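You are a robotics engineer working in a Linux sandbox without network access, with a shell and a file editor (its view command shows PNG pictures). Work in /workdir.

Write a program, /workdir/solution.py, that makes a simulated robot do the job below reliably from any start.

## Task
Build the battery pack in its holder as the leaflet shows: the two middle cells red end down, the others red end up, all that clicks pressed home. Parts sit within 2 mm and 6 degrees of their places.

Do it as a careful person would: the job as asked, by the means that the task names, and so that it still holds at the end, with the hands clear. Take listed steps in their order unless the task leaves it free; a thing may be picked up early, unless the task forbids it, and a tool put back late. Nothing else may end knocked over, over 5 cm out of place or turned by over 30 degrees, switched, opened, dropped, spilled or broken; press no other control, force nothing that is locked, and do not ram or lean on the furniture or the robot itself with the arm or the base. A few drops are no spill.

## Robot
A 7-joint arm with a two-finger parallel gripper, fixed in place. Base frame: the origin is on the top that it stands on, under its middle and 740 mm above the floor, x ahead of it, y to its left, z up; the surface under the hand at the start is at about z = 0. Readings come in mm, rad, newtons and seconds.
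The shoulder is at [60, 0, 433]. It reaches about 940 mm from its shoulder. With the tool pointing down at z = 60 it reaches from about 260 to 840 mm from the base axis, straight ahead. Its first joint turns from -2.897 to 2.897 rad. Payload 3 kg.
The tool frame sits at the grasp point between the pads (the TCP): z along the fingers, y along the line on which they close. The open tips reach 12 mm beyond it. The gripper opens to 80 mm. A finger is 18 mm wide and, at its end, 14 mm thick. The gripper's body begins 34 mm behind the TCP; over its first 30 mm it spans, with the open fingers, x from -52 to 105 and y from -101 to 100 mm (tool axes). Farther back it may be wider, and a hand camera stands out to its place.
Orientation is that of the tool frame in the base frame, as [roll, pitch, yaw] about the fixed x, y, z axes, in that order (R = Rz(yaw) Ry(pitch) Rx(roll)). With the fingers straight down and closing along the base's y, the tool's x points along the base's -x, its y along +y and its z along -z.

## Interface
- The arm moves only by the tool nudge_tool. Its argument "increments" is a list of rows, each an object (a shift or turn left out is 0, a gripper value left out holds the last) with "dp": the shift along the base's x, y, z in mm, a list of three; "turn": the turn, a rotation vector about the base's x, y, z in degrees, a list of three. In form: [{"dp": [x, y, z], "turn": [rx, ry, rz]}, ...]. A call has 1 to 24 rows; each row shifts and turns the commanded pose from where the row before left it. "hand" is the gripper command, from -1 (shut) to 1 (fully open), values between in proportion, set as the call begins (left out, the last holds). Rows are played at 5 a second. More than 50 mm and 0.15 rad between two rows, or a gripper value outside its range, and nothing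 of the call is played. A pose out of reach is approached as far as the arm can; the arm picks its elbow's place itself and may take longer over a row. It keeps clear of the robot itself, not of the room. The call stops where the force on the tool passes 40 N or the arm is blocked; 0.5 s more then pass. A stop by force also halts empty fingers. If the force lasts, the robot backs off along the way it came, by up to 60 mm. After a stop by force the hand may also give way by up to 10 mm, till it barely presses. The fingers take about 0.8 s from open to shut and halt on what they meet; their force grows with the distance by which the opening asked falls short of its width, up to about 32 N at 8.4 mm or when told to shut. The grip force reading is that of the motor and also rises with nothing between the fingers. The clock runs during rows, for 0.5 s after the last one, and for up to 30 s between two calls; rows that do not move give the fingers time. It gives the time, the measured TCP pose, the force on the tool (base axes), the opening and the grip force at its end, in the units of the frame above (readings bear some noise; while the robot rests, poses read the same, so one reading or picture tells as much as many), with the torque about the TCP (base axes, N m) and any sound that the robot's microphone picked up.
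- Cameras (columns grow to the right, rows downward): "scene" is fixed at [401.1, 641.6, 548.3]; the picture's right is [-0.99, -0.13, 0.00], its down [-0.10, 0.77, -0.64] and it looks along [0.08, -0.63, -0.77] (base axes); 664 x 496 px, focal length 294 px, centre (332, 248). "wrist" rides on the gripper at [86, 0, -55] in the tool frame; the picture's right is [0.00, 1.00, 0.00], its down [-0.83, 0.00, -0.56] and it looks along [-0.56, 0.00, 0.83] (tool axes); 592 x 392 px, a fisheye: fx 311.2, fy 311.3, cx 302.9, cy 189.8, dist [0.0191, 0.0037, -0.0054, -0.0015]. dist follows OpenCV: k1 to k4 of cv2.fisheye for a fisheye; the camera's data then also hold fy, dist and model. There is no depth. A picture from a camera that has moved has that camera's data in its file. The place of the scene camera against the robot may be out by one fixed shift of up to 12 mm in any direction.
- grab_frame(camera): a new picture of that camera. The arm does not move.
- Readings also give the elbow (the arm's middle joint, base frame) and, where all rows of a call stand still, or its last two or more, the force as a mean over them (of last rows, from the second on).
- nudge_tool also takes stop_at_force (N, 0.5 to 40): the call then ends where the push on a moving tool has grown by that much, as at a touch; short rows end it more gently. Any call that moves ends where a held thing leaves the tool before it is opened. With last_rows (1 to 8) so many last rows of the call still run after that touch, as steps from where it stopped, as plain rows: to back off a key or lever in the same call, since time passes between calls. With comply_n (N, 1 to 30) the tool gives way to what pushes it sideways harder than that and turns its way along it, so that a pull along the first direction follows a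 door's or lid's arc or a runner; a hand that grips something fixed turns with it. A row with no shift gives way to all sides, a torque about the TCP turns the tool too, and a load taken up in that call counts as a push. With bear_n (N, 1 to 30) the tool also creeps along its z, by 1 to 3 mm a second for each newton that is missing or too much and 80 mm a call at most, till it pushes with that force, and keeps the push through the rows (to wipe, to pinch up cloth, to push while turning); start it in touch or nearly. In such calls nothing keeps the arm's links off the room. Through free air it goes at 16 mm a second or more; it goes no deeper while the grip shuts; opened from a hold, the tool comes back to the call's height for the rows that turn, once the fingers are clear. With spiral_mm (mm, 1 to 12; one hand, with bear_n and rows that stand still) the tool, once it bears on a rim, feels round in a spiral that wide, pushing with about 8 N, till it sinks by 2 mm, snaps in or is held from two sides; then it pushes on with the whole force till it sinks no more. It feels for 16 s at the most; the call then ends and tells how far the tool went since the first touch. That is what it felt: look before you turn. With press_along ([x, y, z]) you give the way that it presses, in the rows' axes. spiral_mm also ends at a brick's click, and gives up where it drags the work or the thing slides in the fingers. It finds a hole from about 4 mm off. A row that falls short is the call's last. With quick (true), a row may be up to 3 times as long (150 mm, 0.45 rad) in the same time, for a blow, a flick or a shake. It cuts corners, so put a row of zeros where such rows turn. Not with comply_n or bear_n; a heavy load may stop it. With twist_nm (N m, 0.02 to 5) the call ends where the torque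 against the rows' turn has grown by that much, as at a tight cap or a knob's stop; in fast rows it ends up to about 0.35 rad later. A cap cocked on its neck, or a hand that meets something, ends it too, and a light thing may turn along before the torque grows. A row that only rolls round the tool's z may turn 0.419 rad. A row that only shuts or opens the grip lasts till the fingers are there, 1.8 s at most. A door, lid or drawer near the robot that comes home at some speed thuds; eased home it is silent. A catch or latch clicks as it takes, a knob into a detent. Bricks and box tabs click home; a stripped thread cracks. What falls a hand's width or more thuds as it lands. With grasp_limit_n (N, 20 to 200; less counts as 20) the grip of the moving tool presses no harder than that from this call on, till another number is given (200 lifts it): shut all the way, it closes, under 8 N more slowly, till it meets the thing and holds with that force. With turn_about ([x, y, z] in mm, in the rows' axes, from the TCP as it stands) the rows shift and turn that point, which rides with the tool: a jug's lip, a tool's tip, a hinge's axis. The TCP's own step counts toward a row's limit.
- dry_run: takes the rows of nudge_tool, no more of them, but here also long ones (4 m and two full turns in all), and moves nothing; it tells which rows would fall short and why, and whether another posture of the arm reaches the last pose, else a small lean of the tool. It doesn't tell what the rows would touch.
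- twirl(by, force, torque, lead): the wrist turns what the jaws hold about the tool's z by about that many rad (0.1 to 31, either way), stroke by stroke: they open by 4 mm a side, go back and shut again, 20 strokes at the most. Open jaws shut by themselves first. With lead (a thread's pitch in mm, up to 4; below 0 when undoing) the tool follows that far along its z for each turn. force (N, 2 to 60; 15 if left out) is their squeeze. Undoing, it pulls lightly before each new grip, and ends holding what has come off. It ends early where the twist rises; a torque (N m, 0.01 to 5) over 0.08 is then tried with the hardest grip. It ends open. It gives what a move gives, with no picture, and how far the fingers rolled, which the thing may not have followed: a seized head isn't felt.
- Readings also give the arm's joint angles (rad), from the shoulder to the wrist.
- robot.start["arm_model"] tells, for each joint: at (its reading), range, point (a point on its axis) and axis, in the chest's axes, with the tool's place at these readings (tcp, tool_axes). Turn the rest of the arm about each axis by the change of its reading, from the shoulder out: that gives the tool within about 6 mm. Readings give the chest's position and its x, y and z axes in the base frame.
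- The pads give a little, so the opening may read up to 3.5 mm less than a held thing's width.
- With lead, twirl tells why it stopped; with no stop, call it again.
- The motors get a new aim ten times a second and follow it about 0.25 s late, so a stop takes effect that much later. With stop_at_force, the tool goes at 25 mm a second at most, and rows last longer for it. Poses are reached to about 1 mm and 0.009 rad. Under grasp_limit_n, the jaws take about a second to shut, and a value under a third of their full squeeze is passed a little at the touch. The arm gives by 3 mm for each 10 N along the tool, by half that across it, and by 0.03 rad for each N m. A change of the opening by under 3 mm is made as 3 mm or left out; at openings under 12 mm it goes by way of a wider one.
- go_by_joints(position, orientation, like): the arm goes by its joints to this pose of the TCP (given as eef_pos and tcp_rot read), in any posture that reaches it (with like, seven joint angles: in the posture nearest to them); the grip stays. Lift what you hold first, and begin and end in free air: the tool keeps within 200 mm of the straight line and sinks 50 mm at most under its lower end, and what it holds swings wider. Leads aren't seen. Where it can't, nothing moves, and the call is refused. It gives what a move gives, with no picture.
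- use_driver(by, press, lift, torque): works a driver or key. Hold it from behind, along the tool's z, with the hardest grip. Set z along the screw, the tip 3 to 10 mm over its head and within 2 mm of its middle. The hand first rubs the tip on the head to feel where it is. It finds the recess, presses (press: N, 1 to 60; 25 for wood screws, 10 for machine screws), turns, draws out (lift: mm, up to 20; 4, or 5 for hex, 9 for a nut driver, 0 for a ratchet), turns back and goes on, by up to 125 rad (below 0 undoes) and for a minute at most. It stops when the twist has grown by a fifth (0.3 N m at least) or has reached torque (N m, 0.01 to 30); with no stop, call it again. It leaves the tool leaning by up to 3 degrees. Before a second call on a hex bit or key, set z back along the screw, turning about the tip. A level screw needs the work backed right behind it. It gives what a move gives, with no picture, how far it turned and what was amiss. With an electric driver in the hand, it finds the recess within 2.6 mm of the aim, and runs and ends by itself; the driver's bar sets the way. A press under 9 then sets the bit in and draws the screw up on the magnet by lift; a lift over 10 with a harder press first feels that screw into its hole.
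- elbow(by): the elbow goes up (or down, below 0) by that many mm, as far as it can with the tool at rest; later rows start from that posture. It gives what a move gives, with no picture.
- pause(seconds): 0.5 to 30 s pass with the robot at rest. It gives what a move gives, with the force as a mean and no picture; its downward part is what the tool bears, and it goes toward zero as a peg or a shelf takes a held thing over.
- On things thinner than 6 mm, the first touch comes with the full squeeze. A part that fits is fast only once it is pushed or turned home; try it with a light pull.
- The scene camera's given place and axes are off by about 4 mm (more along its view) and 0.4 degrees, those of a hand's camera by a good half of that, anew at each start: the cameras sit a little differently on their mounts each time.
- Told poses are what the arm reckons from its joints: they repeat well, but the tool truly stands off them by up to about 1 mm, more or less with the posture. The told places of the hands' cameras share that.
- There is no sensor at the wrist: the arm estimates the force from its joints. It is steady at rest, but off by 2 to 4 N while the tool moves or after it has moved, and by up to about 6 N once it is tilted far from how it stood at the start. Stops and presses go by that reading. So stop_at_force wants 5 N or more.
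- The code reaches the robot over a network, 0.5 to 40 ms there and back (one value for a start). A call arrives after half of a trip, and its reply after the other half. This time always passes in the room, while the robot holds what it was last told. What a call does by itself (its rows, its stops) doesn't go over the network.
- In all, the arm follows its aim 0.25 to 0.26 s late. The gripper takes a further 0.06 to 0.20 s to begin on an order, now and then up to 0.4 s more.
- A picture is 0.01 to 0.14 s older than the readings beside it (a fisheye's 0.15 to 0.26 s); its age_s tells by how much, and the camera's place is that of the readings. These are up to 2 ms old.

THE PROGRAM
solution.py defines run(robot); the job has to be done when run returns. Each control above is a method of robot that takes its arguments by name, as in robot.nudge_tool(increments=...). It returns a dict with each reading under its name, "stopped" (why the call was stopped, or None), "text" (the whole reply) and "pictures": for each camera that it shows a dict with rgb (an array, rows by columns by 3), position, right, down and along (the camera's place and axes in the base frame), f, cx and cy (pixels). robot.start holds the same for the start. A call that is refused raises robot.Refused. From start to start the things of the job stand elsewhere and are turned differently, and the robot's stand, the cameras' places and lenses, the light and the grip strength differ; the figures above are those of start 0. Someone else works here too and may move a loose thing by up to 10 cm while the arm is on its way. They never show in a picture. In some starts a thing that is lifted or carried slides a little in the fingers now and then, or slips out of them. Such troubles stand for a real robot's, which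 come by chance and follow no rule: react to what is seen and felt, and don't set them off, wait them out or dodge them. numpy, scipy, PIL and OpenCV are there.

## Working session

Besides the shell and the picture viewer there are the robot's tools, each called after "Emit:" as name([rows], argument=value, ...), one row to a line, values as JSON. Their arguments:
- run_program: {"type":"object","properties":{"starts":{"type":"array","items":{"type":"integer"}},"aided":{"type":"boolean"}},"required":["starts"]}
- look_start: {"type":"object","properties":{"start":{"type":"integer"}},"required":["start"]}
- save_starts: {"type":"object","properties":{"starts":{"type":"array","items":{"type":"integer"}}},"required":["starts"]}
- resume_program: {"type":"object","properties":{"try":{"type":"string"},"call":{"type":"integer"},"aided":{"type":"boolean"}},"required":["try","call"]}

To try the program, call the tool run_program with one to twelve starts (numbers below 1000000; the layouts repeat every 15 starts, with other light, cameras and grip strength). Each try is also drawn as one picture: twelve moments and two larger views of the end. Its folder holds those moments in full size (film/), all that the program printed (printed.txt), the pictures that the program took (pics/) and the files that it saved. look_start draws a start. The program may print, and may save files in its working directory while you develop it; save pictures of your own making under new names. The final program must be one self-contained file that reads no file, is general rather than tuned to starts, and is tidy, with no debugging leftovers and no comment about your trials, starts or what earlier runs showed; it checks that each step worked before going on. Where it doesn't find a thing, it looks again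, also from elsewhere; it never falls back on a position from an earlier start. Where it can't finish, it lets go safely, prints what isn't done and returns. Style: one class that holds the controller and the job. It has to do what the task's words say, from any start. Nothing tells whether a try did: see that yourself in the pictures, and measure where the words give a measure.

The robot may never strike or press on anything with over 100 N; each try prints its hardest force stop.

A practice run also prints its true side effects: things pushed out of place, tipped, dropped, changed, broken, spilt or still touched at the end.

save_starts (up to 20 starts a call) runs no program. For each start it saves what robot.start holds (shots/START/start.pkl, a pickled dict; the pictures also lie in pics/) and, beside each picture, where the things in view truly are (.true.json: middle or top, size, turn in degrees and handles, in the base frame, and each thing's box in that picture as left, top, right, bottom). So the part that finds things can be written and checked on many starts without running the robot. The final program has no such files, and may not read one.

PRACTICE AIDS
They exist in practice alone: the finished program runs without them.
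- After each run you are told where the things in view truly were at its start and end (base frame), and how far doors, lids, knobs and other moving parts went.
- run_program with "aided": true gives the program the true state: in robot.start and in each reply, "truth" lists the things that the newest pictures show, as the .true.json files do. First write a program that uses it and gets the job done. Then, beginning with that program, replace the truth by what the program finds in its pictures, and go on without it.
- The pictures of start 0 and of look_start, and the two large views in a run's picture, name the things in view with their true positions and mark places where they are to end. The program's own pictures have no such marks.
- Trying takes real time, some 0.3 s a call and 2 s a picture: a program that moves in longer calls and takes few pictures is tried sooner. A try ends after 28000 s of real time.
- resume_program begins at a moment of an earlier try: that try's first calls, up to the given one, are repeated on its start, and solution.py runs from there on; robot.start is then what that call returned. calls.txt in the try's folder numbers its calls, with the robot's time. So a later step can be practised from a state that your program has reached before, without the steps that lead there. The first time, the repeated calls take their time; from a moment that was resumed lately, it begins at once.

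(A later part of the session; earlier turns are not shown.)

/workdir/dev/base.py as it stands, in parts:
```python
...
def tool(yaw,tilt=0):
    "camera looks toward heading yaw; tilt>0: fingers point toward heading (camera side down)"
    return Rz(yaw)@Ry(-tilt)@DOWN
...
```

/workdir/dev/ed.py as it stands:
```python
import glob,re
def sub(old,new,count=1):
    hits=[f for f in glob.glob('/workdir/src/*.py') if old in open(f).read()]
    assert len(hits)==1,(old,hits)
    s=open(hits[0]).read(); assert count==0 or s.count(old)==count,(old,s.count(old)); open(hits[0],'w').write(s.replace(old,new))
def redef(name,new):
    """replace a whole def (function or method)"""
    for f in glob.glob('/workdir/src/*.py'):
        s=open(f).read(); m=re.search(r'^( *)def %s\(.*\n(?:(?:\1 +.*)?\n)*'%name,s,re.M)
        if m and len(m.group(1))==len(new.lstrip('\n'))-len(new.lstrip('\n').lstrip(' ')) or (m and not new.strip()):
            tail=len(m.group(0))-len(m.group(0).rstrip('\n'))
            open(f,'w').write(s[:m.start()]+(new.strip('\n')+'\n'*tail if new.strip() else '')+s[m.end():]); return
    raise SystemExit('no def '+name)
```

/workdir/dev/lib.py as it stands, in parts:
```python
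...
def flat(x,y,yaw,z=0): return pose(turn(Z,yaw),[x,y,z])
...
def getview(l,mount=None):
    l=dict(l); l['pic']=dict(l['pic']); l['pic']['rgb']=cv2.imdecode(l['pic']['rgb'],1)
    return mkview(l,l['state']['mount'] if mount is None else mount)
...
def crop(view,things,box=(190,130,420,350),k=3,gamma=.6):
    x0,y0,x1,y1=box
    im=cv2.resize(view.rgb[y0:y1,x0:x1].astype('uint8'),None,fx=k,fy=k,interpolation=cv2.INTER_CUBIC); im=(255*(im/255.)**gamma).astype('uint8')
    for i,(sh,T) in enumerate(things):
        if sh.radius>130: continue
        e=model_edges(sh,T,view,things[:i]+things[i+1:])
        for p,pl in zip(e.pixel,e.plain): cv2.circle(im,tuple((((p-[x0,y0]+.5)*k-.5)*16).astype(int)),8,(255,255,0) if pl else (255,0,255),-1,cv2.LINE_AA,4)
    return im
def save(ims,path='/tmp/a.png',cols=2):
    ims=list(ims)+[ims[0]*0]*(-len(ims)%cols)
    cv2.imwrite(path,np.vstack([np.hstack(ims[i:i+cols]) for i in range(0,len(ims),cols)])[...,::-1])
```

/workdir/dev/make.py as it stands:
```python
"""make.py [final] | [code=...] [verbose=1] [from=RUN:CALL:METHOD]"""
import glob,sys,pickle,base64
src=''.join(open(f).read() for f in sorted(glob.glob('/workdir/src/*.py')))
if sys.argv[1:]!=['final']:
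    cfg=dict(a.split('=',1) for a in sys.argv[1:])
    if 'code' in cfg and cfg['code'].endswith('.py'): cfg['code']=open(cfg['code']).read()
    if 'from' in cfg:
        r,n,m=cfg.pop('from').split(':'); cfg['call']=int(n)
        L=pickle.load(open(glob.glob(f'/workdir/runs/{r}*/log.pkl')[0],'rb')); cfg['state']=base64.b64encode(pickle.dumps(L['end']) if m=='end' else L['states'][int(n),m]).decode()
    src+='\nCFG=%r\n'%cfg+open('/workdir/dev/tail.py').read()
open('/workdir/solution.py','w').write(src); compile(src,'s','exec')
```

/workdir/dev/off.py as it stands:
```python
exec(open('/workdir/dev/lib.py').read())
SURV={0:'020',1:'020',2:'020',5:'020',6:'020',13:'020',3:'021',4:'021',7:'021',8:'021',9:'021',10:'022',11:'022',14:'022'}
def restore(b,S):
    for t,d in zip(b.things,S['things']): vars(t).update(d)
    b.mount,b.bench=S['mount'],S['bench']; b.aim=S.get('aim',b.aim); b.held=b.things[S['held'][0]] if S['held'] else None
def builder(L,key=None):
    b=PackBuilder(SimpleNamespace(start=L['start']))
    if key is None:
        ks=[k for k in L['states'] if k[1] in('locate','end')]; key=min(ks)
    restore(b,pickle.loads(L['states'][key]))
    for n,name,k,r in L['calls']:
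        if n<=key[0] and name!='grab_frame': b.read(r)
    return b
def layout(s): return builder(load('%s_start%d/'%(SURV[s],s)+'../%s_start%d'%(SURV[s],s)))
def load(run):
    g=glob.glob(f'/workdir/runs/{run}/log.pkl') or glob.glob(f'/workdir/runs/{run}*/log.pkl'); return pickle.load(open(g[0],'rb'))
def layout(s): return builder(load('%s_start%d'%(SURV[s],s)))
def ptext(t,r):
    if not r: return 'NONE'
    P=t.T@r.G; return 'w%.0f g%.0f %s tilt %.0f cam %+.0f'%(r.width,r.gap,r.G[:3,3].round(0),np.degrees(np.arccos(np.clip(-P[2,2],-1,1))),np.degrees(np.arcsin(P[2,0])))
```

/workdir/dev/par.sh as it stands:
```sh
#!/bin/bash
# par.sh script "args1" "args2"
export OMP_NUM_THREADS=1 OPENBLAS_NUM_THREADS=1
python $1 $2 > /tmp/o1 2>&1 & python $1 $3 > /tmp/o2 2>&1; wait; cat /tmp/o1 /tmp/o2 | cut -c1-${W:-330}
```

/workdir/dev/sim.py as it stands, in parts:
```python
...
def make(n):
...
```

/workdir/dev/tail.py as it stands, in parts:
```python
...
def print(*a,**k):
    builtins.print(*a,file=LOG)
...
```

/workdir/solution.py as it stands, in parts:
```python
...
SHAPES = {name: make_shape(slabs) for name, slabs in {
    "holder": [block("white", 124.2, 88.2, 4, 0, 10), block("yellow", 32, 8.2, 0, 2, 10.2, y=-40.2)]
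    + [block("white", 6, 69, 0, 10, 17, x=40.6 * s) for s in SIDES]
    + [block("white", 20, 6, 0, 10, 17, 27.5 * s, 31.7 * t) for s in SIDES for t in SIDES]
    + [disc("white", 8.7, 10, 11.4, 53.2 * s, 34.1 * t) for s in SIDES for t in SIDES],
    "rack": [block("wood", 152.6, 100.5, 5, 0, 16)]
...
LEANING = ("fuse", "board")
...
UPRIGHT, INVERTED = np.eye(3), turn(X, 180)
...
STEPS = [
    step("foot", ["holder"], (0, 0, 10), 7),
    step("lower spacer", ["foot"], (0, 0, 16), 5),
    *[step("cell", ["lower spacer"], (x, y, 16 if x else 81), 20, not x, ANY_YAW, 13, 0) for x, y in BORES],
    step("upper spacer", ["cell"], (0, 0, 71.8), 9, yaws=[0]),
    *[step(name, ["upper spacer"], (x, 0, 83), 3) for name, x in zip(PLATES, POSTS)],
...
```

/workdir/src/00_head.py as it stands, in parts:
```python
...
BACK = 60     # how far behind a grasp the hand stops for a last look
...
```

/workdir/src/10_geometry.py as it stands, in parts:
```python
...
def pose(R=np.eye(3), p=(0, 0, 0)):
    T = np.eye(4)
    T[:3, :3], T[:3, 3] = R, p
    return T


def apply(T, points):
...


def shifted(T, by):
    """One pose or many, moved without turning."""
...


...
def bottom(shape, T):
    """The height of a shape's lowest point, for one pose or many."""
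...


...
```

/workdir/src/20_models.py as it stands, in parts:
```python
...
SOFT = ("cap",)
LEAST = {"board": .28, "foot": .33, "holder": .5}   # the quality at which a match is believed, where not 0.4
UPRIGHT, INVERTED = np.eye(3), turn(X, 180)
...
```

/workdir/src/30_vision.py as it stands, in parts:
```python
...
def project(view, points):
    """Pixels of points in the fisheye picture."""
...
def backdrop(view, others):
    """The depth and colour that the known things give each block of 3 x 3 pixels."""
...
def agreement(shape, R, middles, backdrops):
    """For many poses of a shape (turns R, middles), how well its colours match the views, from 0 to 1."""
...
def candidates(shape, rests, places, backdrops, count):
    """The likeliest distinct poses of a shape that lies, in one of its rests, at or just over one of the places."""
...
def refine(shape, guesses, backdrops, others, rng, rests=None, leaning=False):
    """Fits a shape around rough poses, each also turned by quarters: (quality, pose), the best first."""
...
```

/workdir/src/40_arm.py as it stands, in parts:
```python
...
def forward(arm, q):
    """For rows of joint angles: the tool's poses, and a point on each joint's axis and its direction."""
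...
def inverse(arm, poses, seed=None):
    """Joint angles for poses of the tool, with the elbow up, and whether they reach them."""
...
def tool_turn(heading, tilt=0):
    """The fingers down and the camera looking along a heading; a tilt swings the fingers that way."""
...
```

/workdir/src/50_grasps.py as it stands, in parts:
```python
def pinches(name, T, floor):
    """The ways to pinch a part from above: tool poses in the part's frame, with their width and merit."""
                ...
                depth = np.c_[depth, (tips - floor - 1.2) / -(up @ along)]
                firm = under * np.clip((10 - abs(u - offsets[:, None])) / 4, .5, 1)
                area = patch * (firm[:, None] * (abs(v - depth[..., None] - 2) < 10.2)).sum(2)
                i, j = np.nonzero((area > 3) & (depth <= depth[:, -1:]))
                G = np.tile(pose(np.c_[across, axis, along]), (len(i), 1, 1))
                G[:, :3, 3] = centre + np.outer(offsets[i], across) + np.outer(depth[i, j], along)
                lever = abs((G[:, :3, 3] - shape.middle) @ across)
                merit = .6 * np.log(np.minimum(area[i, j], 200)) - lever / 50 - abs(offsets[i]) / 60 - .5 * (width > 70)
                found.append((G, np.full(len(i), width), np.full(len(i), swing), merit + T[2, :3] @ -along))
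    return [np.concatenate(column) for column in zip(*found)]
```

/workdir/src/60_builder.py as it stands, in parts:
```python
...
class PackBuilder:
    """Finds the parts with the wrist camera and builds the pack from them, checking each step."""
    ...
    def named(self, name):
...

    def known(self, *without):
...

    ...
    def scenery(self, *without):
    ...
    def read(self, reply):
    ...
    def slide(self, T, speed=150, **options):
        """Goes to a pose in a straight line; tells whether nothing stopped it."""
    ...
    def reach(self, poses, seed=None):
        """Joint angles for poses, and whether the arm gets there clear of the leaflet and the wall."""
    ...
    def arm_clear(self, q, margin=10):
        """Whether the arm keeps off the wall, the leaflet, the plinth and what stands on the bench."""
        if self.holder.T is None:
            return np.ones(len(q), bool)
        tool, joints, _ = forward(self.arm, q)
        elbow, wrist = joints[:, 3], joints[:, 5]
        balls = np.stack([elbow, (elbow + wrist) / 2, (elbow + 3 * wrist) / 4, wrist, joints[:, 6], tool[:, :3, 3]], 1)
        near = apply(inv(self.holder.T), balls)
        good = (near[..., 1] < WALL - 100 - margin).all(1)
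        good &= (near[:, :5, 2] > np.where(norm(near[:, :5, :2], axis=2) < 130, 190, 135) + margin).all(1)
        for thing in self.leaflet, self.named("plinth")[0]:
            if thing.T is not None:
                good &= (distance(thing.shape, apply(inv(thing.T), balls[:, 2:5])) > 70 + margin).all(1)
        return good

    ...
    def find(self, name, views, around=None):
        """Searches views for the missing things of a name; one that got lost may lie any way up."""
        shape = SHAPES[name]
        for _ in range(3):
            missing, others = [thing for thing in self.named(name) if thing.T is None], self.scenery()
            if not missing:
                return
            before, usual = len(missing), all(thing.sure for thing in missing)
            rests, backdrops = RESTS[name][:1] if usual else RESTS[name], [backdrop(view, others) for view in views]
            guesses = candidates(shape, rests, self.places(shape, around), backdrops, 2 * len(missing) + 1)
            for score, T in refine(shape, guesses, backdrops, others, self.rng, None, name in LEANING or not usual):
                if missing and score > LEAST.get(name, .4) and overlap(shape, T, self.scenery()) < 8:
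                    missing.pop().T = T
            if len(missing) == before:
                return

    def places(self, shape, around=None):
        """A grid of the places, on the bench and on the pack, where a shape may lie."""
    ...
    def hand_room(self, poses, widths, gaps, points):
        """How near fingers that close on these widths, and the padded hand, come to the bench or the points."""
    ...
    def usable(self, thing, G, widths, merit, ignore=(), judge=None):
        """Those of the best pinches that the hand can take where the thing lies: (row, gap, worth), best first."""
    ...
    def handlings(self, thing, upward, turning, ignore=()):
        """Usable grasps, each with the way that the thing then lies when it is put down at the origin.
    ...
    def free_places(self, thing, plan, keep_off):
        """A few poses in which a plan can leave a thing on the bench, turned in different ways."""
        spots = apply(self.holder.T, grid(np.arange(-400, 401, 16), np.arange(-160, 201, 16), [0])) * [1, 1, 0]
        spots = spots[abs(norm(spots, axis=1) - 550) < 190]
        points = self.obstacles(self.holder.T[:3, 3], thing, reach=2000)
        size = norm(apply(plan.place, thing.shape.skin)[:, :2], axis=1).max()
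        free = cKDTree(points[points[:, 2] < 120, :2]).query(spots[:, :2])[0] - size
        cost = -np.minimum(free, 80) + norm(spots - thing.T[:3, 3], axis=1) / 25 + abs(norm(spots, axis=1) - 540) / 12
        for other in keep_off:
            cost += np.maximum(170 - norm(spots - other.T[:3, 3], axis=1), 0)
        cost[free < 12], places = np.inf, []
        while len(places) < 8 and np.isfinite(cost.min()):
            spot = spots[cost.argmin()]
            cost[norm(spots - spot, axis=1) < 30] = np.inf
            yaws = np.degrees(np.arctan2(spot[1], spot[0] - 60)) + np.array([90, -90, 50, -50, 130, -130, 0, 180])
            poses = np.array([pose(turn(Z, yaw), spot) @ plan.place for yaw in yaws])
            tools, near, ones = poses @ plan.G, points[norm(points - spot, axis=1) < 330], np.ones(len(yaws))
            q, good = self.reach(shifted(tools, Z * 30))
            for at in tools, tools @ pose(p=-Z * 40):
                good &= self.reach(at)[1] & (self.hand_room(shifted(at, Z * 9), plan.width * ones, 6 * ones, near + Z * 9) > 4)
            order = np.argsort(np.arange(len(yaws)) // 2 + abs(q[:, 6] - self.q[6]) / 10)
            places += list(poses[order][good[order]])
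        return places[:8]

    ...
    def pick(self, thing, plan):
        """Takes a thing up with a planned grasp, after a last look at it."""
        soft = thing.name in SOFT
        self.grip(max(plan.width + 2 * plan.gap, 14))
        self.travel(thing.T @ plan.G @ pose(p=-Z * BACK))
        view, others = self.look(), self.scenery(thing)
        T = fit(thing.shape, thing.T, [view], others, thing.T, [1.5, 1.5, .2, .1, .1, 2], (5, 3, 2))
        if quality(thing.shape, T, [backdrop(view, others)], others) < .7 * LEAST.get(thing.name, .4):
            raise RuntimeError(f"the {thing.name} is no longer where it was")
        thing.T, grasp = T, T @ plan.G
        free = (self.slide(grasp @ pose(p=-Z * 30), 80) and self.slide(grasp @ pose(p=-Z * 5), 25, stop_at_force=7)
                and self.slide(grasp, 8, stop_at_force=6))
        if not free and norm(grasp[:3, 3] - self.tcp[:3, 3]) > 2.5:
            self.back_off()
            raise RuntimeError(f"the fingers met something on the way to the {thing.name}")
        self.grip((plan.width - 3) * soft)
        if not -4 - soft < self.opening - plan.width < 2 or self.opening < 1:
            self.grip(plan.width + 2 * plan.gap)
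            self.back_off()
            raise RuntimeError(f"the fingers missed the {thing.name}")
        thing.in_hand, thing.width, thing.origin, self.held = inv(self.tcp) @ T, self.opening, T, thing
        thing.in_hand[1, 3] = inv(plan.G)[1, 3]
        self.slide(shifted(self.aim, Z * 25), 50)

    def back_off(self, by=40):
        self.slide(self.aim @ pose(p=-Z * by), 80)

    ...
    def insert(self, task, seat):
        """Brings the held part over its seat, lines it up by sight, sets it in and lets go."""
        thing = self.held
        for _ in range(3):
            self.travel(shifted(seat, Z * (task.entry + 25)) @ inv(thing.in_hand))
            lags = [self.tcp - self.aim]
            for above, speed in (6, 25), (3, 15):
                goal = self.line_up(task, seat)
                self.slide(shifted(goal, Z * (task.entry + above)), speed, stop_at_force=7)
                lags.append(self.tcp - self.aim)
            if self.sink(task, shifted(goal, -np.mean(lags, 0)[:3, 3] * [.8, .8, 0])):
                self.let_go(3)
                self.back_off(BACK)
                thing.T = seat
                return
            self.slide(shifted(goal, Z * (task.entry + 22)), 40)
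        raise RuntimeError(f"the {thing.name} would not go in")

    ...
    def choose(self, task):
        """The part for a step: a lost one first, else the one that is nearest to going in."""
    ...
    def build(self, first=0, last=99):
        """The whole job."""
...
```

```bash
cd /workdir
sed -i 's/^python \$1 \$2 > \/tmp\/o1 2>&1 & python \$1 \$3/timeout ${T:-500} python $1 $2 > \/tmp\/o1 2>\&1 \& timeout ${T:-500} python $1 $3/' dev/par.sh; cat dev/par.sh; timeout 100 python - <<'E'
exec(open('/workdir/dev/off.py').read())
b=layout(4)
for tilt,head in (0,0),(45,90),(54,90),(-33,90),(-45,0),(30,0):
    P=pose(tool_turn(head,tilt),(500,0,15)); q,ok=inverse(b.arm,P[None]); T,j,a=forward(b.arm,q)
    print(tilt,head,ok,q,'\n',j[0,3:].round().tolist(),apply(inv(P),j[0,4:]).round().tolist(),b.arm_clear(q))
E
```

```text
#!/bin/bash
# par.sh script "args1" "args2"
export OMP_NUM_THREADS=1 OPENBLAS_NUM_THREADS=1
timeout ${T:-500} python $1 $2 > /tmp/o1 2>&1 & timeout ${T:-500} python $1 $3 > /tmp/o2 2>&1; wait; cat /tmp/o1 /tmp/o2 | cut -c1-${W:-330}
0 0 [ True] [[-0.    0.75 -0.    2.41 -0.   -0.02  0.  ]] 
 [[336.0, -0.0, 607.0], [412.0, 0.0, 222.0], [412.0, 0.0, 222.0], [500.0, 0.0, 115.0]] [[88.0, 0.0, -207.0], [88.0, 0.0, -207.0], [-0.0, 0.0, -100.0]] [False]
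45 90 [ True] [[-0.24  0.82  0.03  2.16  1.2   0.81 -2.92]] 
 [[340.0, -65.0, 588.0], [481.0, -86.0, 222.0], [481.0, -86.0, 222.0], [500.0, -71.0, 86.0]] [[-86.0, 19.0, -207.0], [-86.0, 19.0, -207.0], [-0.0, 0.0, -100.0]] [False]
54 90 [ True] [[-0.3   0.88  0.03  2.1   1.17  0.97 -2.95]] 
 [[343.0, -86.0, 572.0], [483.0, -117.0, 206.0], [483.0, -117.0, 206.0], [500.0, -81.0, 74.0]] [[-86.0, 17.0, -207.0], [-86.0, 17.0, -207.0], [-0.0, 0.0, -100.0]] [False]
-33 90 [ True] [[ 0.14  0.77 -0.04  2.22 -1.23  0.59 -0.28]] 
 [[337.0, 35.0, 602.0], [476.0, 42.0, 235.0], [476.0, 42.0, 235.0], [500.0, 54.0, 99.0]] [[85.0, 24.0, -207.0], [85.0, 24.0, -207.0], [-0.0, 0.0, -100.0]] [False]
-45 0 [ True] [[-0.    0.95 -0.    1.81 -0.    1.17  0.  ]] 
 [[365.0, -0.0, 550.0], [584.0, 0.0, 224.0], [584.0, 0.0, 224.0], [571.0, 0.0, 86.0]] [[88.0, 0.0, -207.0], [88.0, 0.0, -207.0], [-0.0, 0.0, -100.0]] [False]
30 0 [False] [[-0.    0.95  0.    2.54  0.   -0.52 -0.  ]] 
 [[365.0, -0.0, 551.0], [313.0, 0.0, 162.0], [313.0, 0.0, 162.0], [418.0, 0.0, 72.0]] [[88.0, 0.0, -221.0], [88.0, 0.0, -221.0], [43.0, 0.0, -90.0]] [False]
```

```bash
cd /workdir; cat > /tmp/e.py <<'E'
exec(open('/workdir/dev/ed.py').read())
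sub('''        elbow, wrist = joints[:, 3], joints[:, 5]
        balls = np.stack([elbow, (elbow + wrist) / 2, (elbow + 3 * wrist) / 4, wrist, joints[:, 6], tool[:, :3, 3]], 1)
''','''        elbow, wrist, tip = joints[:, 3], joints[:, 5], tool[:, :3, 3]
        balls = np.stack([elbow, (elbow + wrist) / 2, (elbow + 3 * wrist) / 4, wrist, tip - 200 * tool[:, :3, 2], tip], 1)
''')
sub("< 130, 190, 135) + margin","< 120, 180, 115) + margin")
E
python /tmp/e.py; T=280 dev/par.sh dev/sim.py "4 v" "0"
```

```text
  pick foot [434. 328.  -0.] w56 g6 [ 0. -0. 16.] tilt 0 cam -0 -> [550. 195.  10.] [-0. -0.  1.]
  pick lower spacer [567. 359.  -0.] w50 g6 [-0.  0. 19.] tilt 0 cam +0 -> [550. 195.  16.] [0. 0. 1.]
  pick cell [453. 215.  -0.] w18 g6 [-9.  0. 37.] tilt 60 cam +60 -> [399. 378.   9.] [-1.  0.  0.]
  pick cell [399. 378.   9.] w18 g6 [-14.   4.   6.] tilt 40 cam +36 -> [406. 355.  65.] [ 0. -0. -1.]
  pick cell [406. 355.  65.] w18 g6 [ 0.  0. 13.] tilt 0 cam -0 -> [550. 207.  81.] [-0. -0. -1.]
  pick cell [602.  28.  -0.] w18 g6 [-6. -6. 58.] tilt 45 cam -45 -> [390. 358.   9.] [-1. -1. -0.]
  pick cell [390. 358.   9.] w18 g6 [-13.  -7.   6.] tilt 40 cam +36 -> [406. 355.  65.] [-0.  0. -1.]
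  pick cell [406. 355.  65.] w18 g6 [ 0.  0. 13.] tilt 0 cam +0 -> [550. 182.  81.] [-0. -0. -1.]
  pick cell [644.  80.  -0.] w18 g6 [-0. -0. 57.] tilt 0 cam -0 -> [572. 207.  16.] [0. 0. 1.]
  pick cell [687.  36.  -0.] w18 g6 [-0. -0. 68.] tilt 0 cam +0 -> [572. 182.  16.] [-0.  0.  1.]
  pick cell [784. 158.   5.] w18 g6 [-0. -0. 57.] tilt 0 cam +0 -> [528. 207.  16.] [-0.  0.  1.]
  pick cell [830. 144.   5.] w18 g6 [-0. -0. 68.] tilt 0 cam -0 -> [528. 183.  16.] [-0.  0.  1.]
  pick upper spacer [164. 329.  -0.] w50 g6 [ 0. -0. 15.] tilt 0 cam +0 -> [550. 195.  72.] [-0. -0.  1.]
  pick wide bus plate [376. 192.  -0.] w8 g6 [ 0. -0. 17.] tilt 0 cam +0 -> [561. 195.  83.] [-0. -0.  1.]
  pick narrow bus plate [290.  39.  -0.] w8 g6 [ 2.  1. 17.] tilt 15 cam +15 -> [422. 339.  -0.] [-0.  0.  1.]
  pick narrow bus plate [422. 339.   0.] w8 g6 [ 0. -0. 17.] tilt 0 cam -0 -> [528. 195.  83.] [-0. -0.  1.]
  pick insulating plate [810. 288.  18.] w66 g6 [ 0.  3. 12.] tilt 15 cam -15 -> [422. 355.   4.] [0. 0. 1.]
  pick insulating plate [422. 355.   0.] w66 g6 [ 0.  0. 13.] tilt 0 cam +0 -> [550. 195.  86.] [-0. -0.  1.]
  pick board [549.  99.  -0.] w16 g6 [ 4.  0. 17.] tilt 8 cam -8 -> [550. 195.  89.] [-0. -0.  1.]
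  pick fuse [550. 282.   2.] w19 g6 [13. -0. 13.] tilt 15 cam +15 -> [438. 314.   2.] [ 1. -0.  0.]
  pick fuse [438. 314.   2.] w19 g6 [14. -0. 17.] tilt 30 cam -30 -> [574. 195.  92.] [0. 0. 1.]
  pick indicator [593. 264.  -0.] w12 g6 [-0. -2. 23.] tilt 8 cam -8 -> [544. 195.  90.] [0. 0. 1.]
  pick sleeve [249. 281.  28.] w74 g6 [  0. -25.  56.] tilt 38 cam -38 -> [406. 355.  -0.] [0. 0. 1.]
  pick sleeve [406. 355.   0.] w56 g6 [ 0. -0. 65.] tilt 0 cam -0 -> [550. 195.  21.] [-0. -0.  1.]
  pick lid [376.  73.  -0.] w56 g6 [-0.  0. 21.] tilt 0 cam -0 -> [550. 195.  90.] [0. 0. 1.]
  pick cap [241.  24.  -0.] w16 g6 [-1.  1. 16.] tilt 22 cam +22 -> [422. 339.  -0.] [ 0. -0.  1.]
  pick cap [422. 339.   0.] w16 g6 [ 0.  0. 16.] tilt 0 cam -0 -> [550. 195. 115.] [-0. -0.  1.]
4 lifts 27 72s cell cell cell cell narrow_b insulati fuse SHORT[640. 195. 139.][0.16 1.68 0.2  0.52 1.09 3.07 1.45] SHORT[640. 195. 139.][0.82 1.68 0.43 0.52 2.81 2.42 2.03] sleeve cap
0 lifts 25 66s board cell cell cell cell cell insulati !!no way was found to take the fuse sleeve
```

```bash
cd /workdir; cat > /tmp/e.py <<'E'
exec(open('/workdir/dev/ed.py').read())
sub("self.slide(self.aim @ pose(p=-Z * by), 80)","self.slide(shifted(self.aim @ pose(p=-Z * 5), Z * by), 80)")
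sub('''            for at in tools, tools @ pose(p=-Z * 40):
                good &= self.reach(at)[1] & (self.hand_room(shifted(at, Z * 9), plan.width * ones, 6 * ones, near + Z * 9) > 4)
''','''            good &= self.reach(tools)[1] & (self.hand_room(shifted(tools, Z * 9), plan.width * ones, 6 * ones, near + Z * 9) > 4)
''')
sub("merit + T[2, :3] @ -along))","merit - T[2, :3] @ along - 3 * abs(T[2, :3] @ axis)))")
sub("self.back_off(BACK)","self.back_off()")
E
python /tmp/e.py; cat > /tmp/t3.py <<'E'
import sys; sys.argv=['x','v']
exec(open('/workdir/dev/sim.py').read())
b=make(0)
for task in STEPS[:13]:
    t=b.choose(task); t.T,t.loose=b.holder.T@task.seat,False
t=b.named('fuse')[0]; task=STEPS[13]; print(t.T,bottom(t.shape,t.T),[(u.name,u.T[:3,3].round()) for u in b.known(t) if norm(u.T[:3,3]-t.T[:3,3])<150])
print(b.handlings(t,1,False))
G,w,sw,m=pinches('fuse',t.T,0); print(len(G),len(b.usable(t,G,w,m)))
E
timeout 200 python /tmp/t3.py
```

```text
[[  0.    -0.26   0.96 557.33]
 [  0.    -0.96  -0.26 280.21]
 [  1.     0.    -0.     2.27]
 [  0.     0.     0.     1.  ]] -0.13397521769339837 [('holder', array([550., 195.,  -0.])), ('bin', array([554., 203., -12.])), ('insulating plate', array([550., 195.,  86.])), ('cell', array([528., 207.,  16.])), ('cell', array([550., 207.,  81.])), ('cell', array([572., 183.,  16.])), ('cell', array([528., 183.,  16.])), ('cell', array([572., 207.,  16.])), ('cell', array([550., 183.,  81.])), ('upper spacer', array([550., 195.,  72.])), ('foot', array([550., 195.,  10.])), ('lower spacer', array([550., 195.,  16.])), ('wide bus plate', array([561., 195.,  83.])), ('narrow bus plate', array([528., 195.,  83.])), ('board', array([550., 195.,  89.]))]
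[]
392 0
```

```bash
cd /workdir; cat > /tmp/t4.py <<'E'
exec(open('/workdir/dev/off.py').read())
SURV[12]='022'
for s in map(int,sys.argv[1:]):
    L=load('%s_start%d'%(SURV[s],s)); b=PackBuilder(SimpleNamespace(start=L['start']))
    views=[getview(l,np.eye(4)) for l in L['pics'][:3]]; others=b.scenery(); sh=SHAPES['holder']
    backs=[backdrop(v,others) for v in views]
    g=candidates(sh,[UPRIGHT],b.places(sh),backs,3)
    R=refine(sh,g,backs,others,b.rng)
    print(s,[(round(q,2),T[:2,3].round().astype(int).tolist(),round(np.degrees(np.arctan2(T[1,0],T[0,0])))) for q,T in R[:5]],flush=True)
E
T=250 dev/par.sh /tmp/t4.py "12 0 1 2 3 4 5 6" "7 8 9 10 11 13 14"
```

```text
12 [(np.float64(0.31), [497, -664], -86), (np.float64(0.29), [375, -648], -86), (np.float64(0.27), [479, -654], 6), (np.float64(0.26), [394, -626], -11), (np.float64(0.23), [277, -601], 67)]
0 [(np.float64(0.69), [554, 203], 179), (np.float64(0.65), [552, 199], 179), (np.float64(0.13), [417, 541], 170)]
1 [(np.float64(0.71), [499, 55], 0), (np.float64(0.21), [318, 540], -132), (np.float64(0.19), [312, 523], -176), (np.float64(0.16), [320, -530], 160), (np.float64(0.15), [324, -532], -157)]
2 [(np.float64(0.86), [549, -105], -180), (np.float64(0.85), [549, -105], -180), (np.float64(0.24), [336, -603], -57)]
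3 [(np.float64(0.86), [553, 199], -180), (np.float64(0.86), [553, 200], -180), (np.float64(0.17), [424, 546], 161)]
4 [(np.float64(0.74), [552, 197], -179), (np.float64(0.73), [552, 197], -179), (np.float64(0.15), [366, 503], 168)]
5 [(np.float64(0.8), [524, -255], 135), (np.float64(0.28), [522, -250], 95)]
6 [(np.float64(0.84), [500, 55], 0), (np.float64(0.84), [500, 55], 0), (np.float64(0.55), [500, 55], 180), (np.float64(0.15), [342, -431], 7)]
7 [(np.float64(0.75), [551, -108], -180), (np.float64(0.34), [549, -107], -167), (np.float64(0.19), [307, 521], -180)]
8 [(np.float64(0.75), [427, -282], -45), (np.float64(0.74), [426, -281], -45), (np.float64(0.27), [415, -652], -44), (np.float64(0.27), [411, -671], 45), (np.float64(0.17), [263, 560], 93)]
9 [(np.float64(0.58), [533, -253], 135), (np.float64(0.54), [529, -248], 135), (np.float64(0.37), [531, -252], -45), (np.float64(0.21), [337, -602], -4)]
10 [(np.float64(0.78), [426, -282], -45), (np.float64(0.62), [423, -275], -41), (np.float64(0.25), [385, -661], 44), (np.float64(0.21), [315, 559], 168), (np.float64(0.19), [390, -638], -41)]
11 [(np.float64(0.81), [525, -252], 135), (np.float64(0.75), [521, -247], 134)]
13 [(np.float64(0.66), [426, -283], -45), (np.float64(0.27), [386, -659], 44), (np.float64(0.21), [311, 547], 176), (np.float64(0.2), [411, -270], -10), (np.float64(0.2), [403, -649], -41)]
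14 [(np.float64(0.79), [553, 198], 180), (np.float64(0.79), [552, 198], -180), (np.float64(0.16), [388, 530], 162)]
```

```bash
cd /workdir; cat > /tmp/t4.py <<'E'
exec(open('/workdir/dev/off.py').read())
L=load('022_start12'); b=PackBuilder(SimpleNamespace(start=L['start']))
for n in 3,7:
    views=[getview(l,np.eye(4)) for l in L['pics'][:n]]; others=b.scenery(); sh=SHAPES['holder']
    backs=[backdrop(v,others) for v in views]
    g=candidates(sh,[UPRIGHT],b.places(sh),backs,12)
    print([T[:2,3].round().astype(int).tolist() for T in g])
    print(agreement(sh,np.array([T[:3,:3] for T in g]),np.array([apply(T,sh.middle) for T in g]),backs))
    for gg in g,[flat(526,-252,135)]:
        R=refine(sh,gg,backs,others,b.rng)
        print([(float(round(q,2)),T[:2,3].round().astype(int).tolist(),round(np.degrees(np.arctan2(T[1,0],T[0,0])))) for q,T in R[:5]],flush=True)
    T=R[0][1]; print(agreement(sh,T[None,:3,:3],apply(T,sh.middle)[None],backs))
ims=[]
for v in views[:4]:
    c=project(v,apply(T,sh.middle)).astype(int); x0,y0=np.clip(c-60,0,[472,272]); ims.append(crop(v,[(sh,T)],(x0,y0,x0+120,y0+120),2.5))
save(ims,cols=4)
E
timeout 300 python /tmp/t4.py
```

```text
[[486, -656], [396, -638], [270, -620], [450, -512], [342, -494], [504, 586], [216, -494], [252, -404], [540, -260], [288, 532], [522, 496], [180, -584]]
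[0.57 0.55 0.55 0.54 0.53 0.53 0.53 0.52 0.5  0.49 0.49 0.47]
[(0.52, [530, -257], 135), (0.31, [497, -664], -86), (0.29, [375, -648], -86), (0.27, [479, -654], 6), (0.26, [394, -626], -11)]
[(0.52, [530, -257], 135)]
[0.6]
[[414, -512], [306, -512], [234, -638], [162, -458], [54, -548], [288, 694], [144, -566], [486, -548], [540, -260], [342, -674], [234, -404], [360, 640]]
[0.54 0.53 0.53 0.53 0.52 0.52 0.51 0.51 0.51 0.5  0.5  0.5 ]
[(0.52, [530, -256], 135), (0.26, [349, -669], -80), (0.25, [348, -675], -80), (0.25, [336, -692], -157), (0.23, [233, -638], 49)]
[(0.52, [530, -256], 135)]
[0.61]
```

View /tmp/a.png

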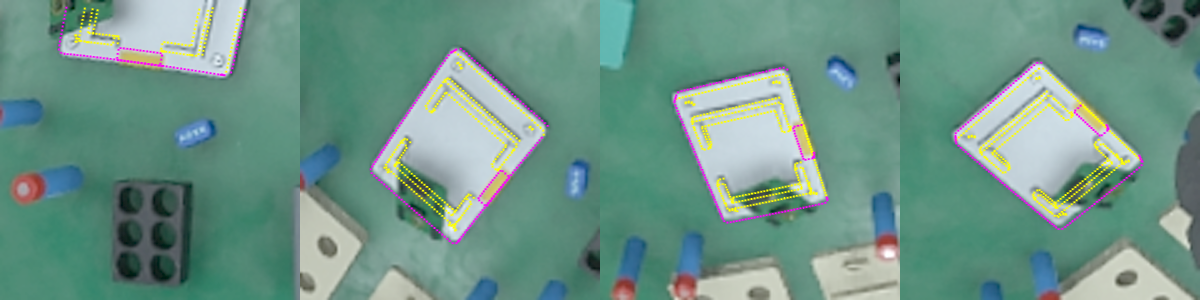

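```bash
cd /workdir; cat > /tmp/e.py <<'E'
exec(open('/workdir/dev/ed.py').read())
sub('''            guesses = candidates(shape, rests, self.places(shape, around), backdrops, 2 * len(missing) + 1)
            for score, T in refine(shape, guesses, backdrops, others, self.rng, None, name in LEANING or not usual):
''','''            groups = 6 if name == "holder" else 1
            guesses = candidates(shape, rests, self.places(shape, around), backdrops, groups * (2 * len(missing) + 1))
            results = [result for k in range(groups) for result in refine(
                shape, guesses[k::groups], backdrops, others, self.rng, None, name in LEANING or not usual)]
            for score, T in sorted(results, key=lambda result: -result[0]):
''')
sub('LEAST = {"board": .28, "foot": .33, "holder": .5}','LEAST = {"board": .28, "foot": .33}')
E
python /tmp/e.py; cat > /tmp/c1.py <<'E'
b.build(0,13)
if not b.named('board')[0].loose: b.build(14,99)
E
python dev/make.py code=/tmp/c1.py
```

```text
(no output)
```

Emit:
run_program(starts=[19,17,29,27], aided=true)

```text
start 19: the program ran to its end; ended at 2456 s after 1596 calls; force stops 0; side effects: none; picture: runs/023_start19/film.png
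truly, at the start (base frame, mm): pack foot middle [434.0, 328.0, 6.0], turned -145.0 degrees; lower cell spacer middle [567.0, 360.0, 10.0], turned -24.0 degrees; lithium cell middle [830.0, 144.0, 37.0], turned -168.0 degrees; lithium cell middle [688.0, 37.0, 33.0], turned -83.0 degrees; lithium cell middle [785.0, 159.0, 37.0], turned 129.0 degrees; lithium cell middle [602.0, 28.0, 33.0], turned -172.0 degrees; lithium cell middle [454.0, 215.0, 33.0], turned 156.0 degrees; lithium cell middle [645.0, 81.0, 33.0], turned -94.0 degrees; upper cell spacer middle [164.0, 329.0, 7.0], turned 25.0 degrees; wide bus plate middle [376.0, 193.0, 8.0], turned 158.0 degrees; narrow bus plate middle [290.0, 39.0, 8.0], turned -31.0 degrees; insulating plate middle [811.0, 289.0, 18.0], turned 153.0 degrees; protection board middle [550.0, 99.0, 5.0], turned -72.0 degrees; red fuse middle [543.0, 289.0, 3.0], turned -36.0 degrees; charge indicator middle [594.0, 265.0, 7.0], turned 118.0 degrees; pack sleeve middle [282.0, 297.0, 28.0], turned 115.0 degrees
truly, at the end (base frame, mm): pack foot middle [550.0, 188.0, 19.0], turned 178.0 degrees; red fuse middle [543.0, 289.0, 3.0], turned -36.0 degrees; pack sleeve middle [551.0, 194.0, 61.0], turned -2.0 degrees; pack lid middle [551.0, 201.0, 108.0], turned 178.0 degrees; dust cap middle [551.0, 203.0, 124.0], turned 42.0 degrees; leaflet middle [557.0, -108.0, 133.0], turned 179.0 degrees; cell board middle [777.0, 134.0, 8.0], turned 163.0 degrees; parts board middle [758.0, 316.0, 8.0], turned 153.0 degrees
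solution.py:1539: RuntimeWarning: invalid value encountered in arccos
  P=t.T@r.G; s='w %.0f gap %.0f tcp(part) %s tilt %.0f cam %+.0f'%(r.width,r.gap,r.G[:3,3].round(1),np.degrees(np.arccos(-P[2,2])),np.degrees(np.arcsin(P[2,0])))
The pack is built. | Stopped, as the cap would not go in. Not done: cap. | END calls 1596 real 6356 wait 6060 sim 2456

start 17: the program ran to its end; ended at 2437 s after 1605 calls; force stops 1, the hardest at 86 N; side effects: none; picture: runs/023_start17/film.png
truly, at the start (base frame, mm): pack foot middle [475.0, -2.0, 6.0], turned 173.0 degrees; lower cell spacer middle [212.0, -45.0, 10.0], turned 36.0 degrees; lithium cell middle [905.0, -95.0, 33.0], turned -93.0 degrees; lithium cell middle [802.0, -188.0, 37.0], turned -167.0 degrees; lithium cell middle [755.0, -136.0, 37.0], turned 145.0 degrees; lithium cell middle [753.0, -300.0, 33.0], turned 80.0 degrees; lithium cell middle [643.0, -119.0, 33.0], turned -35.0 degrees; lithium cell middle [546.0, -284.0, 33.0], turned 165.0 degrees; upper cell spacer middle [95.0, -221.0, 7.0], turned -82.0 degrees; wide bus plate middle [694.0, -283.0, 8.0], turned -175.0 degrees; narrow bus plate middle [203.0, -282.0, 8.0], turned 156.0 degrees; insulating plate middle [811.0, -47.0, 18.0], turned 168.0 degrees; protection board middle [855.0, -249.0, 5.0], turned 72.0 degrees; red fuse middle [597.0, -212.0, 3.0], turned 159.0 degrees; charge indicator middle [406.0, -100.0, 7.0], turned 53.0 degrees; pack sleeve middle [349.0, 36.0, 28.0], turned -126.0 degrees
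truly, at the end (base frame, mm): pack foot middle [559.0, -102.0, 20.0], turned -137.0 degrees; lower cell spacer middle [567.0, -227.0, 34.0], turned 173.0 degrees; lithium cell middle [548.0, -212.0, 54.0], turned 91.0 degrees; lithium cell middle [551.0, -237.0, 55.0], turned 84.0 degrees; lithium cell middle [564.0, -239.0, 12.0], turned 85.0 degrees; lithium cell middle [595.0, -216.0, 14.0], turned -93.0 degrees; lithium cell middle [574.0, -215.0, 34.0], turned -95.0 degrees; lithium cell middle [663.0, -81.0, 9.0], turned -143.0 degrees; upper cell spacer middle [465.0, -186.0, 7.0], turned 150.0 degrees; insulating plate middle [464.0, -186.0, 16.0], turned 149.0 degrees; protection board middle [464.0, -186.0, 22.0], turned 149.0 degrees; charge indicator middle [459.0, -184.0, 26.0], turned -31.0 degrees; pack sleeve middle [555.0, -105.0, 62.0], turned 48.0 degrees; pack lid middle [550.0, -107.0, 110.0], turned -132.0 degrees; dust cap middle [189.0, 5.0, 8.0], turned 137.0 degrees
solution.py:1539: RuntimeWarning: invalid value encountered in arccos
  P=t.T@r.G; s='w %.0f gap %.0f tcp(part) %s tilt %.0f cam %+.0f'%(r.width,r.gap,r.G[:3,3].round(1),np.degrees(np.arccos(-P[2,2])),np.degrees(np.arcsin(P[2,0])))
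The pack is built. | Stopped, as no way was found to take the cap. Not done: cap. | END calls 1605 real 2790 wait 2448 sim 2437

start 29: the program ran to its end; ended at 982 s after 579 calls; force stops 0; side effects: none; picture: runs/023_start29/film.png
truly, at the start (base frame, mm): pack foot middle [257.0, 150.0, 6.0], turned 177.0 degrees; lower cell spacer middle [373.0, 181.0, 10.0], turned -134.0 degrees; lithium cell middle [867.0, 135.0, 33.0], turned -170.0 degrees; lithium cell middle [827.0, 26.0, 33.0], turned -145.0 degrees; lithium cell middle [734.0, 153.0, 37.0], turned 151.0 degrees; lithium cell middle [772.0, 9.0, 33.0], turned 162.0 degrees; lithium cell middle [613.0, 126.0, 33.0], turned 125.0 degrees; lithium cell middle [681.0, 28.0, 33.0], turned -82.0 degrees; upper cell spacer middle [391.0, 314.0, 7.0], turned -78.0 degrees; wide bus plate middle [457.0, 208.0, 8.0], turned 81.0 degrees; narrow bus plate middle [490.0, 72.0, 8.0], turned -24.0 degrees; insulating plate middle [839.0, 257.0, 18.0], turned 175.0 degrees; protection board middle [595.0, 59.0, 5.0], turned 164.0 degrees; red fuse middle [584.0, 294.0, 3.0], turned 168.0 degrees; charge indicator middle [700.0, 370.0, 7.0], turned 158.0 degrees; pack sleeve middle [284.0, 47.0, 28.0], turned -108.0 degrees
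truly, at the end (base frame, mm): pack foot middle [257.0, 150.0, 6.0], turned 177.0 degrees; lower cell spacer middle [373.0, 181.0, 10.0], turned -134.0 degrees; lithium cell middle [867.0, 135.0, 33.0], turned -170.0 degrees; lithium cell middle [827.0, 26.0, 33.0], turned -145.0 degrees; lithium cell middle [734.0, 153.0, 37.0], turned 151.0 degrees; lithium cell middle [772.0, 9.0, 33.0], turned 162.0 degrees; lithium cell middle [613.0, 126.0, 33.0], turned 125.0 degrees; lithium cell middle [681.0, 28.0, 33.0], turned -82.0 degrees; upper cell spacer middle [391.0, 314.0, 7.0], turned -78.0 degrees; wide bus plate middle [457.0, 208.0, 8.0], turned 81.0 degrees; narrow bus plate middle [490.0, 72.0, 8.0], turned -24.0 degrees; insulating plate middle [839.0, 257.0, 18.0], turned 175.0 degrees; protection board middle [595.0, 59.0, 5.0], turned 164.0 degrees; red fuse middle [584.0, 294.0, 3.0], turned 168.0 degrees; charge indicator middle [700.0, 370.0, 7.0], turned 158.0 degrees; pack sleeve middle [284.0, 47.0, 28.0], turned -108.0 degrees
Stopped, as the board was not found. Not done: foot, lower spacer, cell, cell, cell, cell, cell, cell, upper s | END calls 579 real 1014 wait 543 sim 982

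start 27: the program ran to its end; ended at 2420 s after 1527 calls; force stops 0; side effects: none; picture: runs/023_start27/film.png
truly, at the start (base frame, mm): pack foot middle [339.0, -22.0, 6.0], turned 49.0 degrees; lower cell spacer middle [615.0, -124.0, 10.0], turned -129.0 degrees; lithium cell middle [631.0, -566.0, 33.0], turned -160.0 degrees; lithium cell middle [698.0, -527.0, 33.0], turned 34.0 degrees; lithium cell middle [645.0, -249.0, 33.0], turned 50.0 degrees; lithium cell middle [531.0, -367.0, 33.0], turned 104.0 degrees; lithium cell middle [647.0, -192.0, 33.0], turned 166.0 degrees; lithium cell middle [490.0, -399.0, 33.0], turned 27.0 degrees; upper cell spacer middle [271.0, 99.0, 7.0], turned -54.0 degrees; wide bus plate middle [209.0, -97.0, 8.0], turned 89.0 degrees; narrow bus plate middle [442.0, -102.0, 8.0], turned -137.0 degrees; insulating plate middle [762.0, -414.0, 18.0], turned 136.0 degrees; protection board middle [567.0, -286.0, 19.0], turned -26.0 degrees; red fuse middle [761.0, -251.0, 3.0], turned -44.0 degrees; charge indicator middle [552.0, -160.0, 7.0], turned -103.0 degrees; pack sleeve middle [494.0, -41.0, 28.0], turned 147.0 degrees
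truly, at the end (base frame, mm): pack foot middle [527.0, -251.0, 15.0], turned -45.0 degrees; wide bus plate middle [535.0, -259.0, 91.0], turned 135.0 degrees; narrow bus plate middle [512.0, -236.0, 91.0], turned 135.0 degrees; insulating plate middle [527.0, -251.0, 87.0], turned 136.0 degrees; protection board middle [527.0, -251.0, 94.0], turned 136.0 degrees; red fuse middle [761.0, -251.0, 3.0], turned -44.0 degrees; charge indicator middle [523.0, -247.0, 98.0], turned -44.0 degrees; pack sleeve middle [528.0, -251.0, 59.0], turned 135.0 degrees; pack lid middle [366.0, -216.0, 16.0], turned -166.0 degrees; dust cap middle [254.0, -133.0, 6.0], turned 104.0 degrees; leaflet middle [312.0, -511.0, 133.0], turned 151.0 degrees; cell board middle [619.0, -435.0, 8.0], turned 135.0 degrees
solution.py:1539: RuntimeWarning: invalid value encountered in arccos
  P=t.T@r.G; s='w %.0f gap %.0f tcp(part) %s tilt %.0f cam %+.0f'%(r.width,r.gap,r.G[:3,3].round(1),np.degrees(np.arccos(-P[2,2])),np.degrees(np.arcsin(P[2,0])))
The pack is built. | Stopped, as the lid would not go in. Not done: lid, cap. | END calls 1527 real 6396 wait 6110 sim 2420
```

```bash
cd /workdir
for s in 19 27; do echo "#### $s"; grep -n "=== do\|!! do\|spiral\|pressed\|heard" runs/023_start$s/log.txt | cut -c1-130 | awk 'NR<=60'; done
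```

```text
#### 19
3:=== do 0 foot call 65 t 76
13:=== do 1 lower spacer call 99 t 145
23:=== do 2 cell call 131 t 183
42:=== do 3 cell call 220 t 297
61:=== do 4 cell call 314 t 426
71:=== do 5 cell call 347 t 466
81:=== do 6 cell call 380 t 506
91:=== do 7 cell call 416 t 550
101:=== do 8 upper spacer call 453 t 596
105:  !! do the fingers missed the upper spacer
106:=== do 8 upper spacer call 473 t 627
117:=== do 9 wide bus plate call 520 t 701
126:    spiral@548 [-1.9 -1.2 -0.7] F [ 0.6 -1.5  9.1]
128:=== do 10 narrow bus plate call 556 t 763
143:=== do 11 insulating plate call 619 t 846
158:=== do 12 board call 678 t 919
169:=== do 14 indicator call 713 t 967
188:      787 nudge_tool {'stop_at_force': 28} [545.2 195.3 116.8] F [0.  0.5 1.7] w 0.0 stopped in row 17: the force on the tool 
189:    pressed@787 [-1.2  0.3  0.9] F [0.  0.5 1.7]
190:=== do 15 sleeve call 789 t 1075
205:=== do 16 lid call 873 t 1200
214:    spiral@903 [-1.3 -0.7  2.7] F [-4.3 -2.1  8.3]
220:      915 nudge_tool {'bear_n': 10, 'spiral_mm': 3, 'press_along': [0, 0, -1]} [552.6 197.4 115.5] F [-0.8 -1.6  2.8] w 55.4 s
221:    spiral@915 [-1.5 -1.7  2.5] F [-0.8 -1.6  2.8]
228:=== do 17 cap call 934 t 1290
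243:      1000 nudge_tool {'stop_at_force': 28} [550.6 196.4 138.8] F [-0.4  1.3  2.5] w 0.0 stopped in row 15: the force on the t
244:    pressed@1000 [-1.  -0.8  2. ] F [-0.4  1.3  2.5]
247:    pressed@1018 [-0.8 -0.2  2.1] F [ 0.8 -0.9  1.2]
257:    pressed@1055 [-0.8 -0.3  2.2] F [0.9 0.7 1.9]
260:    pressed@1073 [-0.9 -0.7  1.9] F [ 1.  -0.2  3.6]
269:    spiral@1099 [-1.5 -0.6  4.7] F [0.7 1.2 2.9]
275:    spiral@1109 [-0.4 -1.4  4.2] F [ 0.4 -2.1  3.2]
281:    spiral@1119 [3.8 1.4 5.6] F [1.4 3.2 3.5]
283:  !! do the cap would not go in
285:=== do 17 cap call 1128 t 1600
294:    spiral@1152 [-1.7 -4.7  5. ] F [-0.6 -1.4  3.5]
300:    spiral@1162 [-0.6  2.1  4.6] F [ 1.9 -0.5  2.7]
306:    spiral@1172 [-0.6 -0.6  4.4] F [-0.7 -1.5  3.5]
308:  !! do the cap would not go in
310:=== do 17 cap call 1181 t 1706
319:    spiral@1205 [-1.3  1.7  5.5] F [-0.2  1.6  0.4]
325:    spiral@1215 [0.8 1.8 3.7] F [0.5 0.5 2.6]
331:    spiral@1225 [-0.4  2.5  4.1] F [-0.2  0.7  3.3]
333:  !! do the cap would not go in
336:=== do 17 cap call 1261 t 1842
345:    spiral@1286 [-0.6 -1.7  3.6] F [ 2.9 -1.3  1.8]
351:    spiral@1296 [-1.4 -2.   5.8] F [-0.8  1.8  4. ]
358:    pressed@1317 [-0.9 -0.3  2.1] F [0.7 1.3 2.8]
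361:    pressed@1335 [-1.  -0.9  2.1] F [ 2.1 -0.6  1.5]
370:    spiral@1361 [-0.1 -0.1  4. ] F [ 0.5 -1.6  4. ]
376:    spiral@1371 [0.1 0.5 4.5] F [-0.5 -2.3  3.7]
382:    spiral@1381 [-2.5 -1.3  5.2] F [-1.   1.9  2.5]
384:  !! do the cap would not go in
386:=== do 17 cap call 1390 t 2082
395:    spiral@1414 [0.9 2.4 5.1] F [0.7 2.1 2.6]
401:    spiral@1424 [-1.4 -1.   4.7] F [ 2.1 -0.6  2.2]
407:    spiral@1434 [-1.4  1.8  5.7] F [0.4 0.1 0.8]
409:  !! do the cap would not go in
411:=== do 17 cap call 1443 t 2188
420:    spiral@1467 [-1.2  2.   4.6] F [0.3 2.6 2.3]
#### 27
7:=== do 0 foot call 90 t 144
12:  !! do the foot slipped out of the fingers
13:=== do 0 foot call 109 t 172
24:=== do 1 lower spacer call 153 t 232
34:=== do 2 cell call 186 t 273
53:=== do 3 cell call 284 t 402
72:=== do 4 cell call 384 t 542
82:=== do 5 cell call 417 t 583
92:=== do 6 cell call 450 t 623
107:=== do 7 cell call 509 t 701
122:=== do 8 upper spacer call 569 t 782
137:=== do 9 wide bus plate call 631 t 873
152:=== do 10 narrow bus plate call 693 t 954
162:=== do 11 insulating plate call 726 t 996
177:=== do 12 board call 784 t 1073
188:=== do 14 indicator call 818 t 1122
198:      854 nudge_tool {'stop_at_force': 28} [ 525.7 -248.6  117.5] F [-0.9  2.6  3.5] w 0.0 stopped in row 18: the force on the
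199:    pressed@854 [-2.9 -0.8  0.3] F [-0.9  2.6  3.5]
200:=== do 15 sleeve call 856 t 1177
216:=== do 16 lid call 953 t 1335
225:    spiral@981 [-2.1 -0.2  2.7] F [-5.4  3.9 10.5]
231:    spiral@993 [ 0.2 -1.7  3.3] F [-6.6  0.3  7.6]
237:    spiral@1005 [ 0.2 -0.9  3. ] F [-6.4  0.   8.7]
239:  !! do the lid would not go in
241:=== do 16 lid call 1016 t 1457
250:    spiral@1044 [ 1.1 -0.9  3.1] F [-2.1  1.4  9.8]
256:    spiral@1056 [-0.3 -2.   3.1] F [-6.3  1.9 10.6]
262:    spiral@1068 [-2.3 -0.   3.2] F [-1.5  7.3  8.8]
264:  !! do the lid would not go in
266:=== do 16 lid call 1079 t 1579
275:    spiral@1108 [-1.9 -2.4  2.9] F [-8.9  0.7 12.7]
281:    spiral@1120 [-2.4 -1.1  3.1] F [-6.2  5.  10.6]
287:    spiral@1132 [ 1.  -1.1  2.8] F [-2.8 -1.2  9.5]
289:  !! do the lid would not go in
292:=== do 16 lid call 1172 t 1737
301:    spiral@1202 [-2.7 -0.9  2.8] F [-6.   3.5 10. ]
307:    spiral@1214 [-2.8  0.8  3.3] F [-3.7  5.8 10.1]
313:    spiral@1226 [-0.5 -1.6  3. ] F [-3.4 -1.2  8.9]
315:  !! do the lid would not go in
317:=== do 16 lid call 1238 t 1874
326:    spiral@1265 [-2.2 -0.7  2.8] F [-5.4  3.9  8.3]
332:    spiral@1277 [-0.9 -1.3  3.1] F [-7.3  1.6  9.2]
338:    spiral@1289 [ 0.2 -0.7  2.6] F [-4.5  0.2 12.1]
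340:  !! do the lid would not go in
342:=== do 16 lid call 1300 t 1995
351:    spiral@1329 [-1.5  1.8  3. ] F [-1.3  4.9  6. ]
357:    spiral@1341 [-2.6 -1.2  2.7] F [-7.   4.5  9.9]
363:    spiral@1353 [ 0.4 -1.2  3. ] F [-5.5  0.4 10.2]
365:  !! do the lid would not go in
368:=== do 16 lid call 1395 t 2162
377:    spiral@1424 [-2.2 -1.3  3.3] F [-8.5  2.5 10.4]
383:    spiral@1436 [-0.8 -2.4  5.1] F [-7.3 -2.1 13.1]
389:    spiral@1448 [-1.2 -1.6  2.8] F [-5.1  0.5 10.8]
391:  !! do the lid would not go in
393:=== do 16 lid call 1459 t 2284
402:    spiral@1489 [-0.9 -1.1  2.9] F [-4.7 -0.8  7.3]
408:    spiral@1501 [ 0.2 -1.4  3. ] F [-3.5 -1.2  9.2]
414:    spiral@1513 [-2.8  0.6  2.9] F [-4.2  3.1  8.7]
416:  !! do the lid would not go in
```

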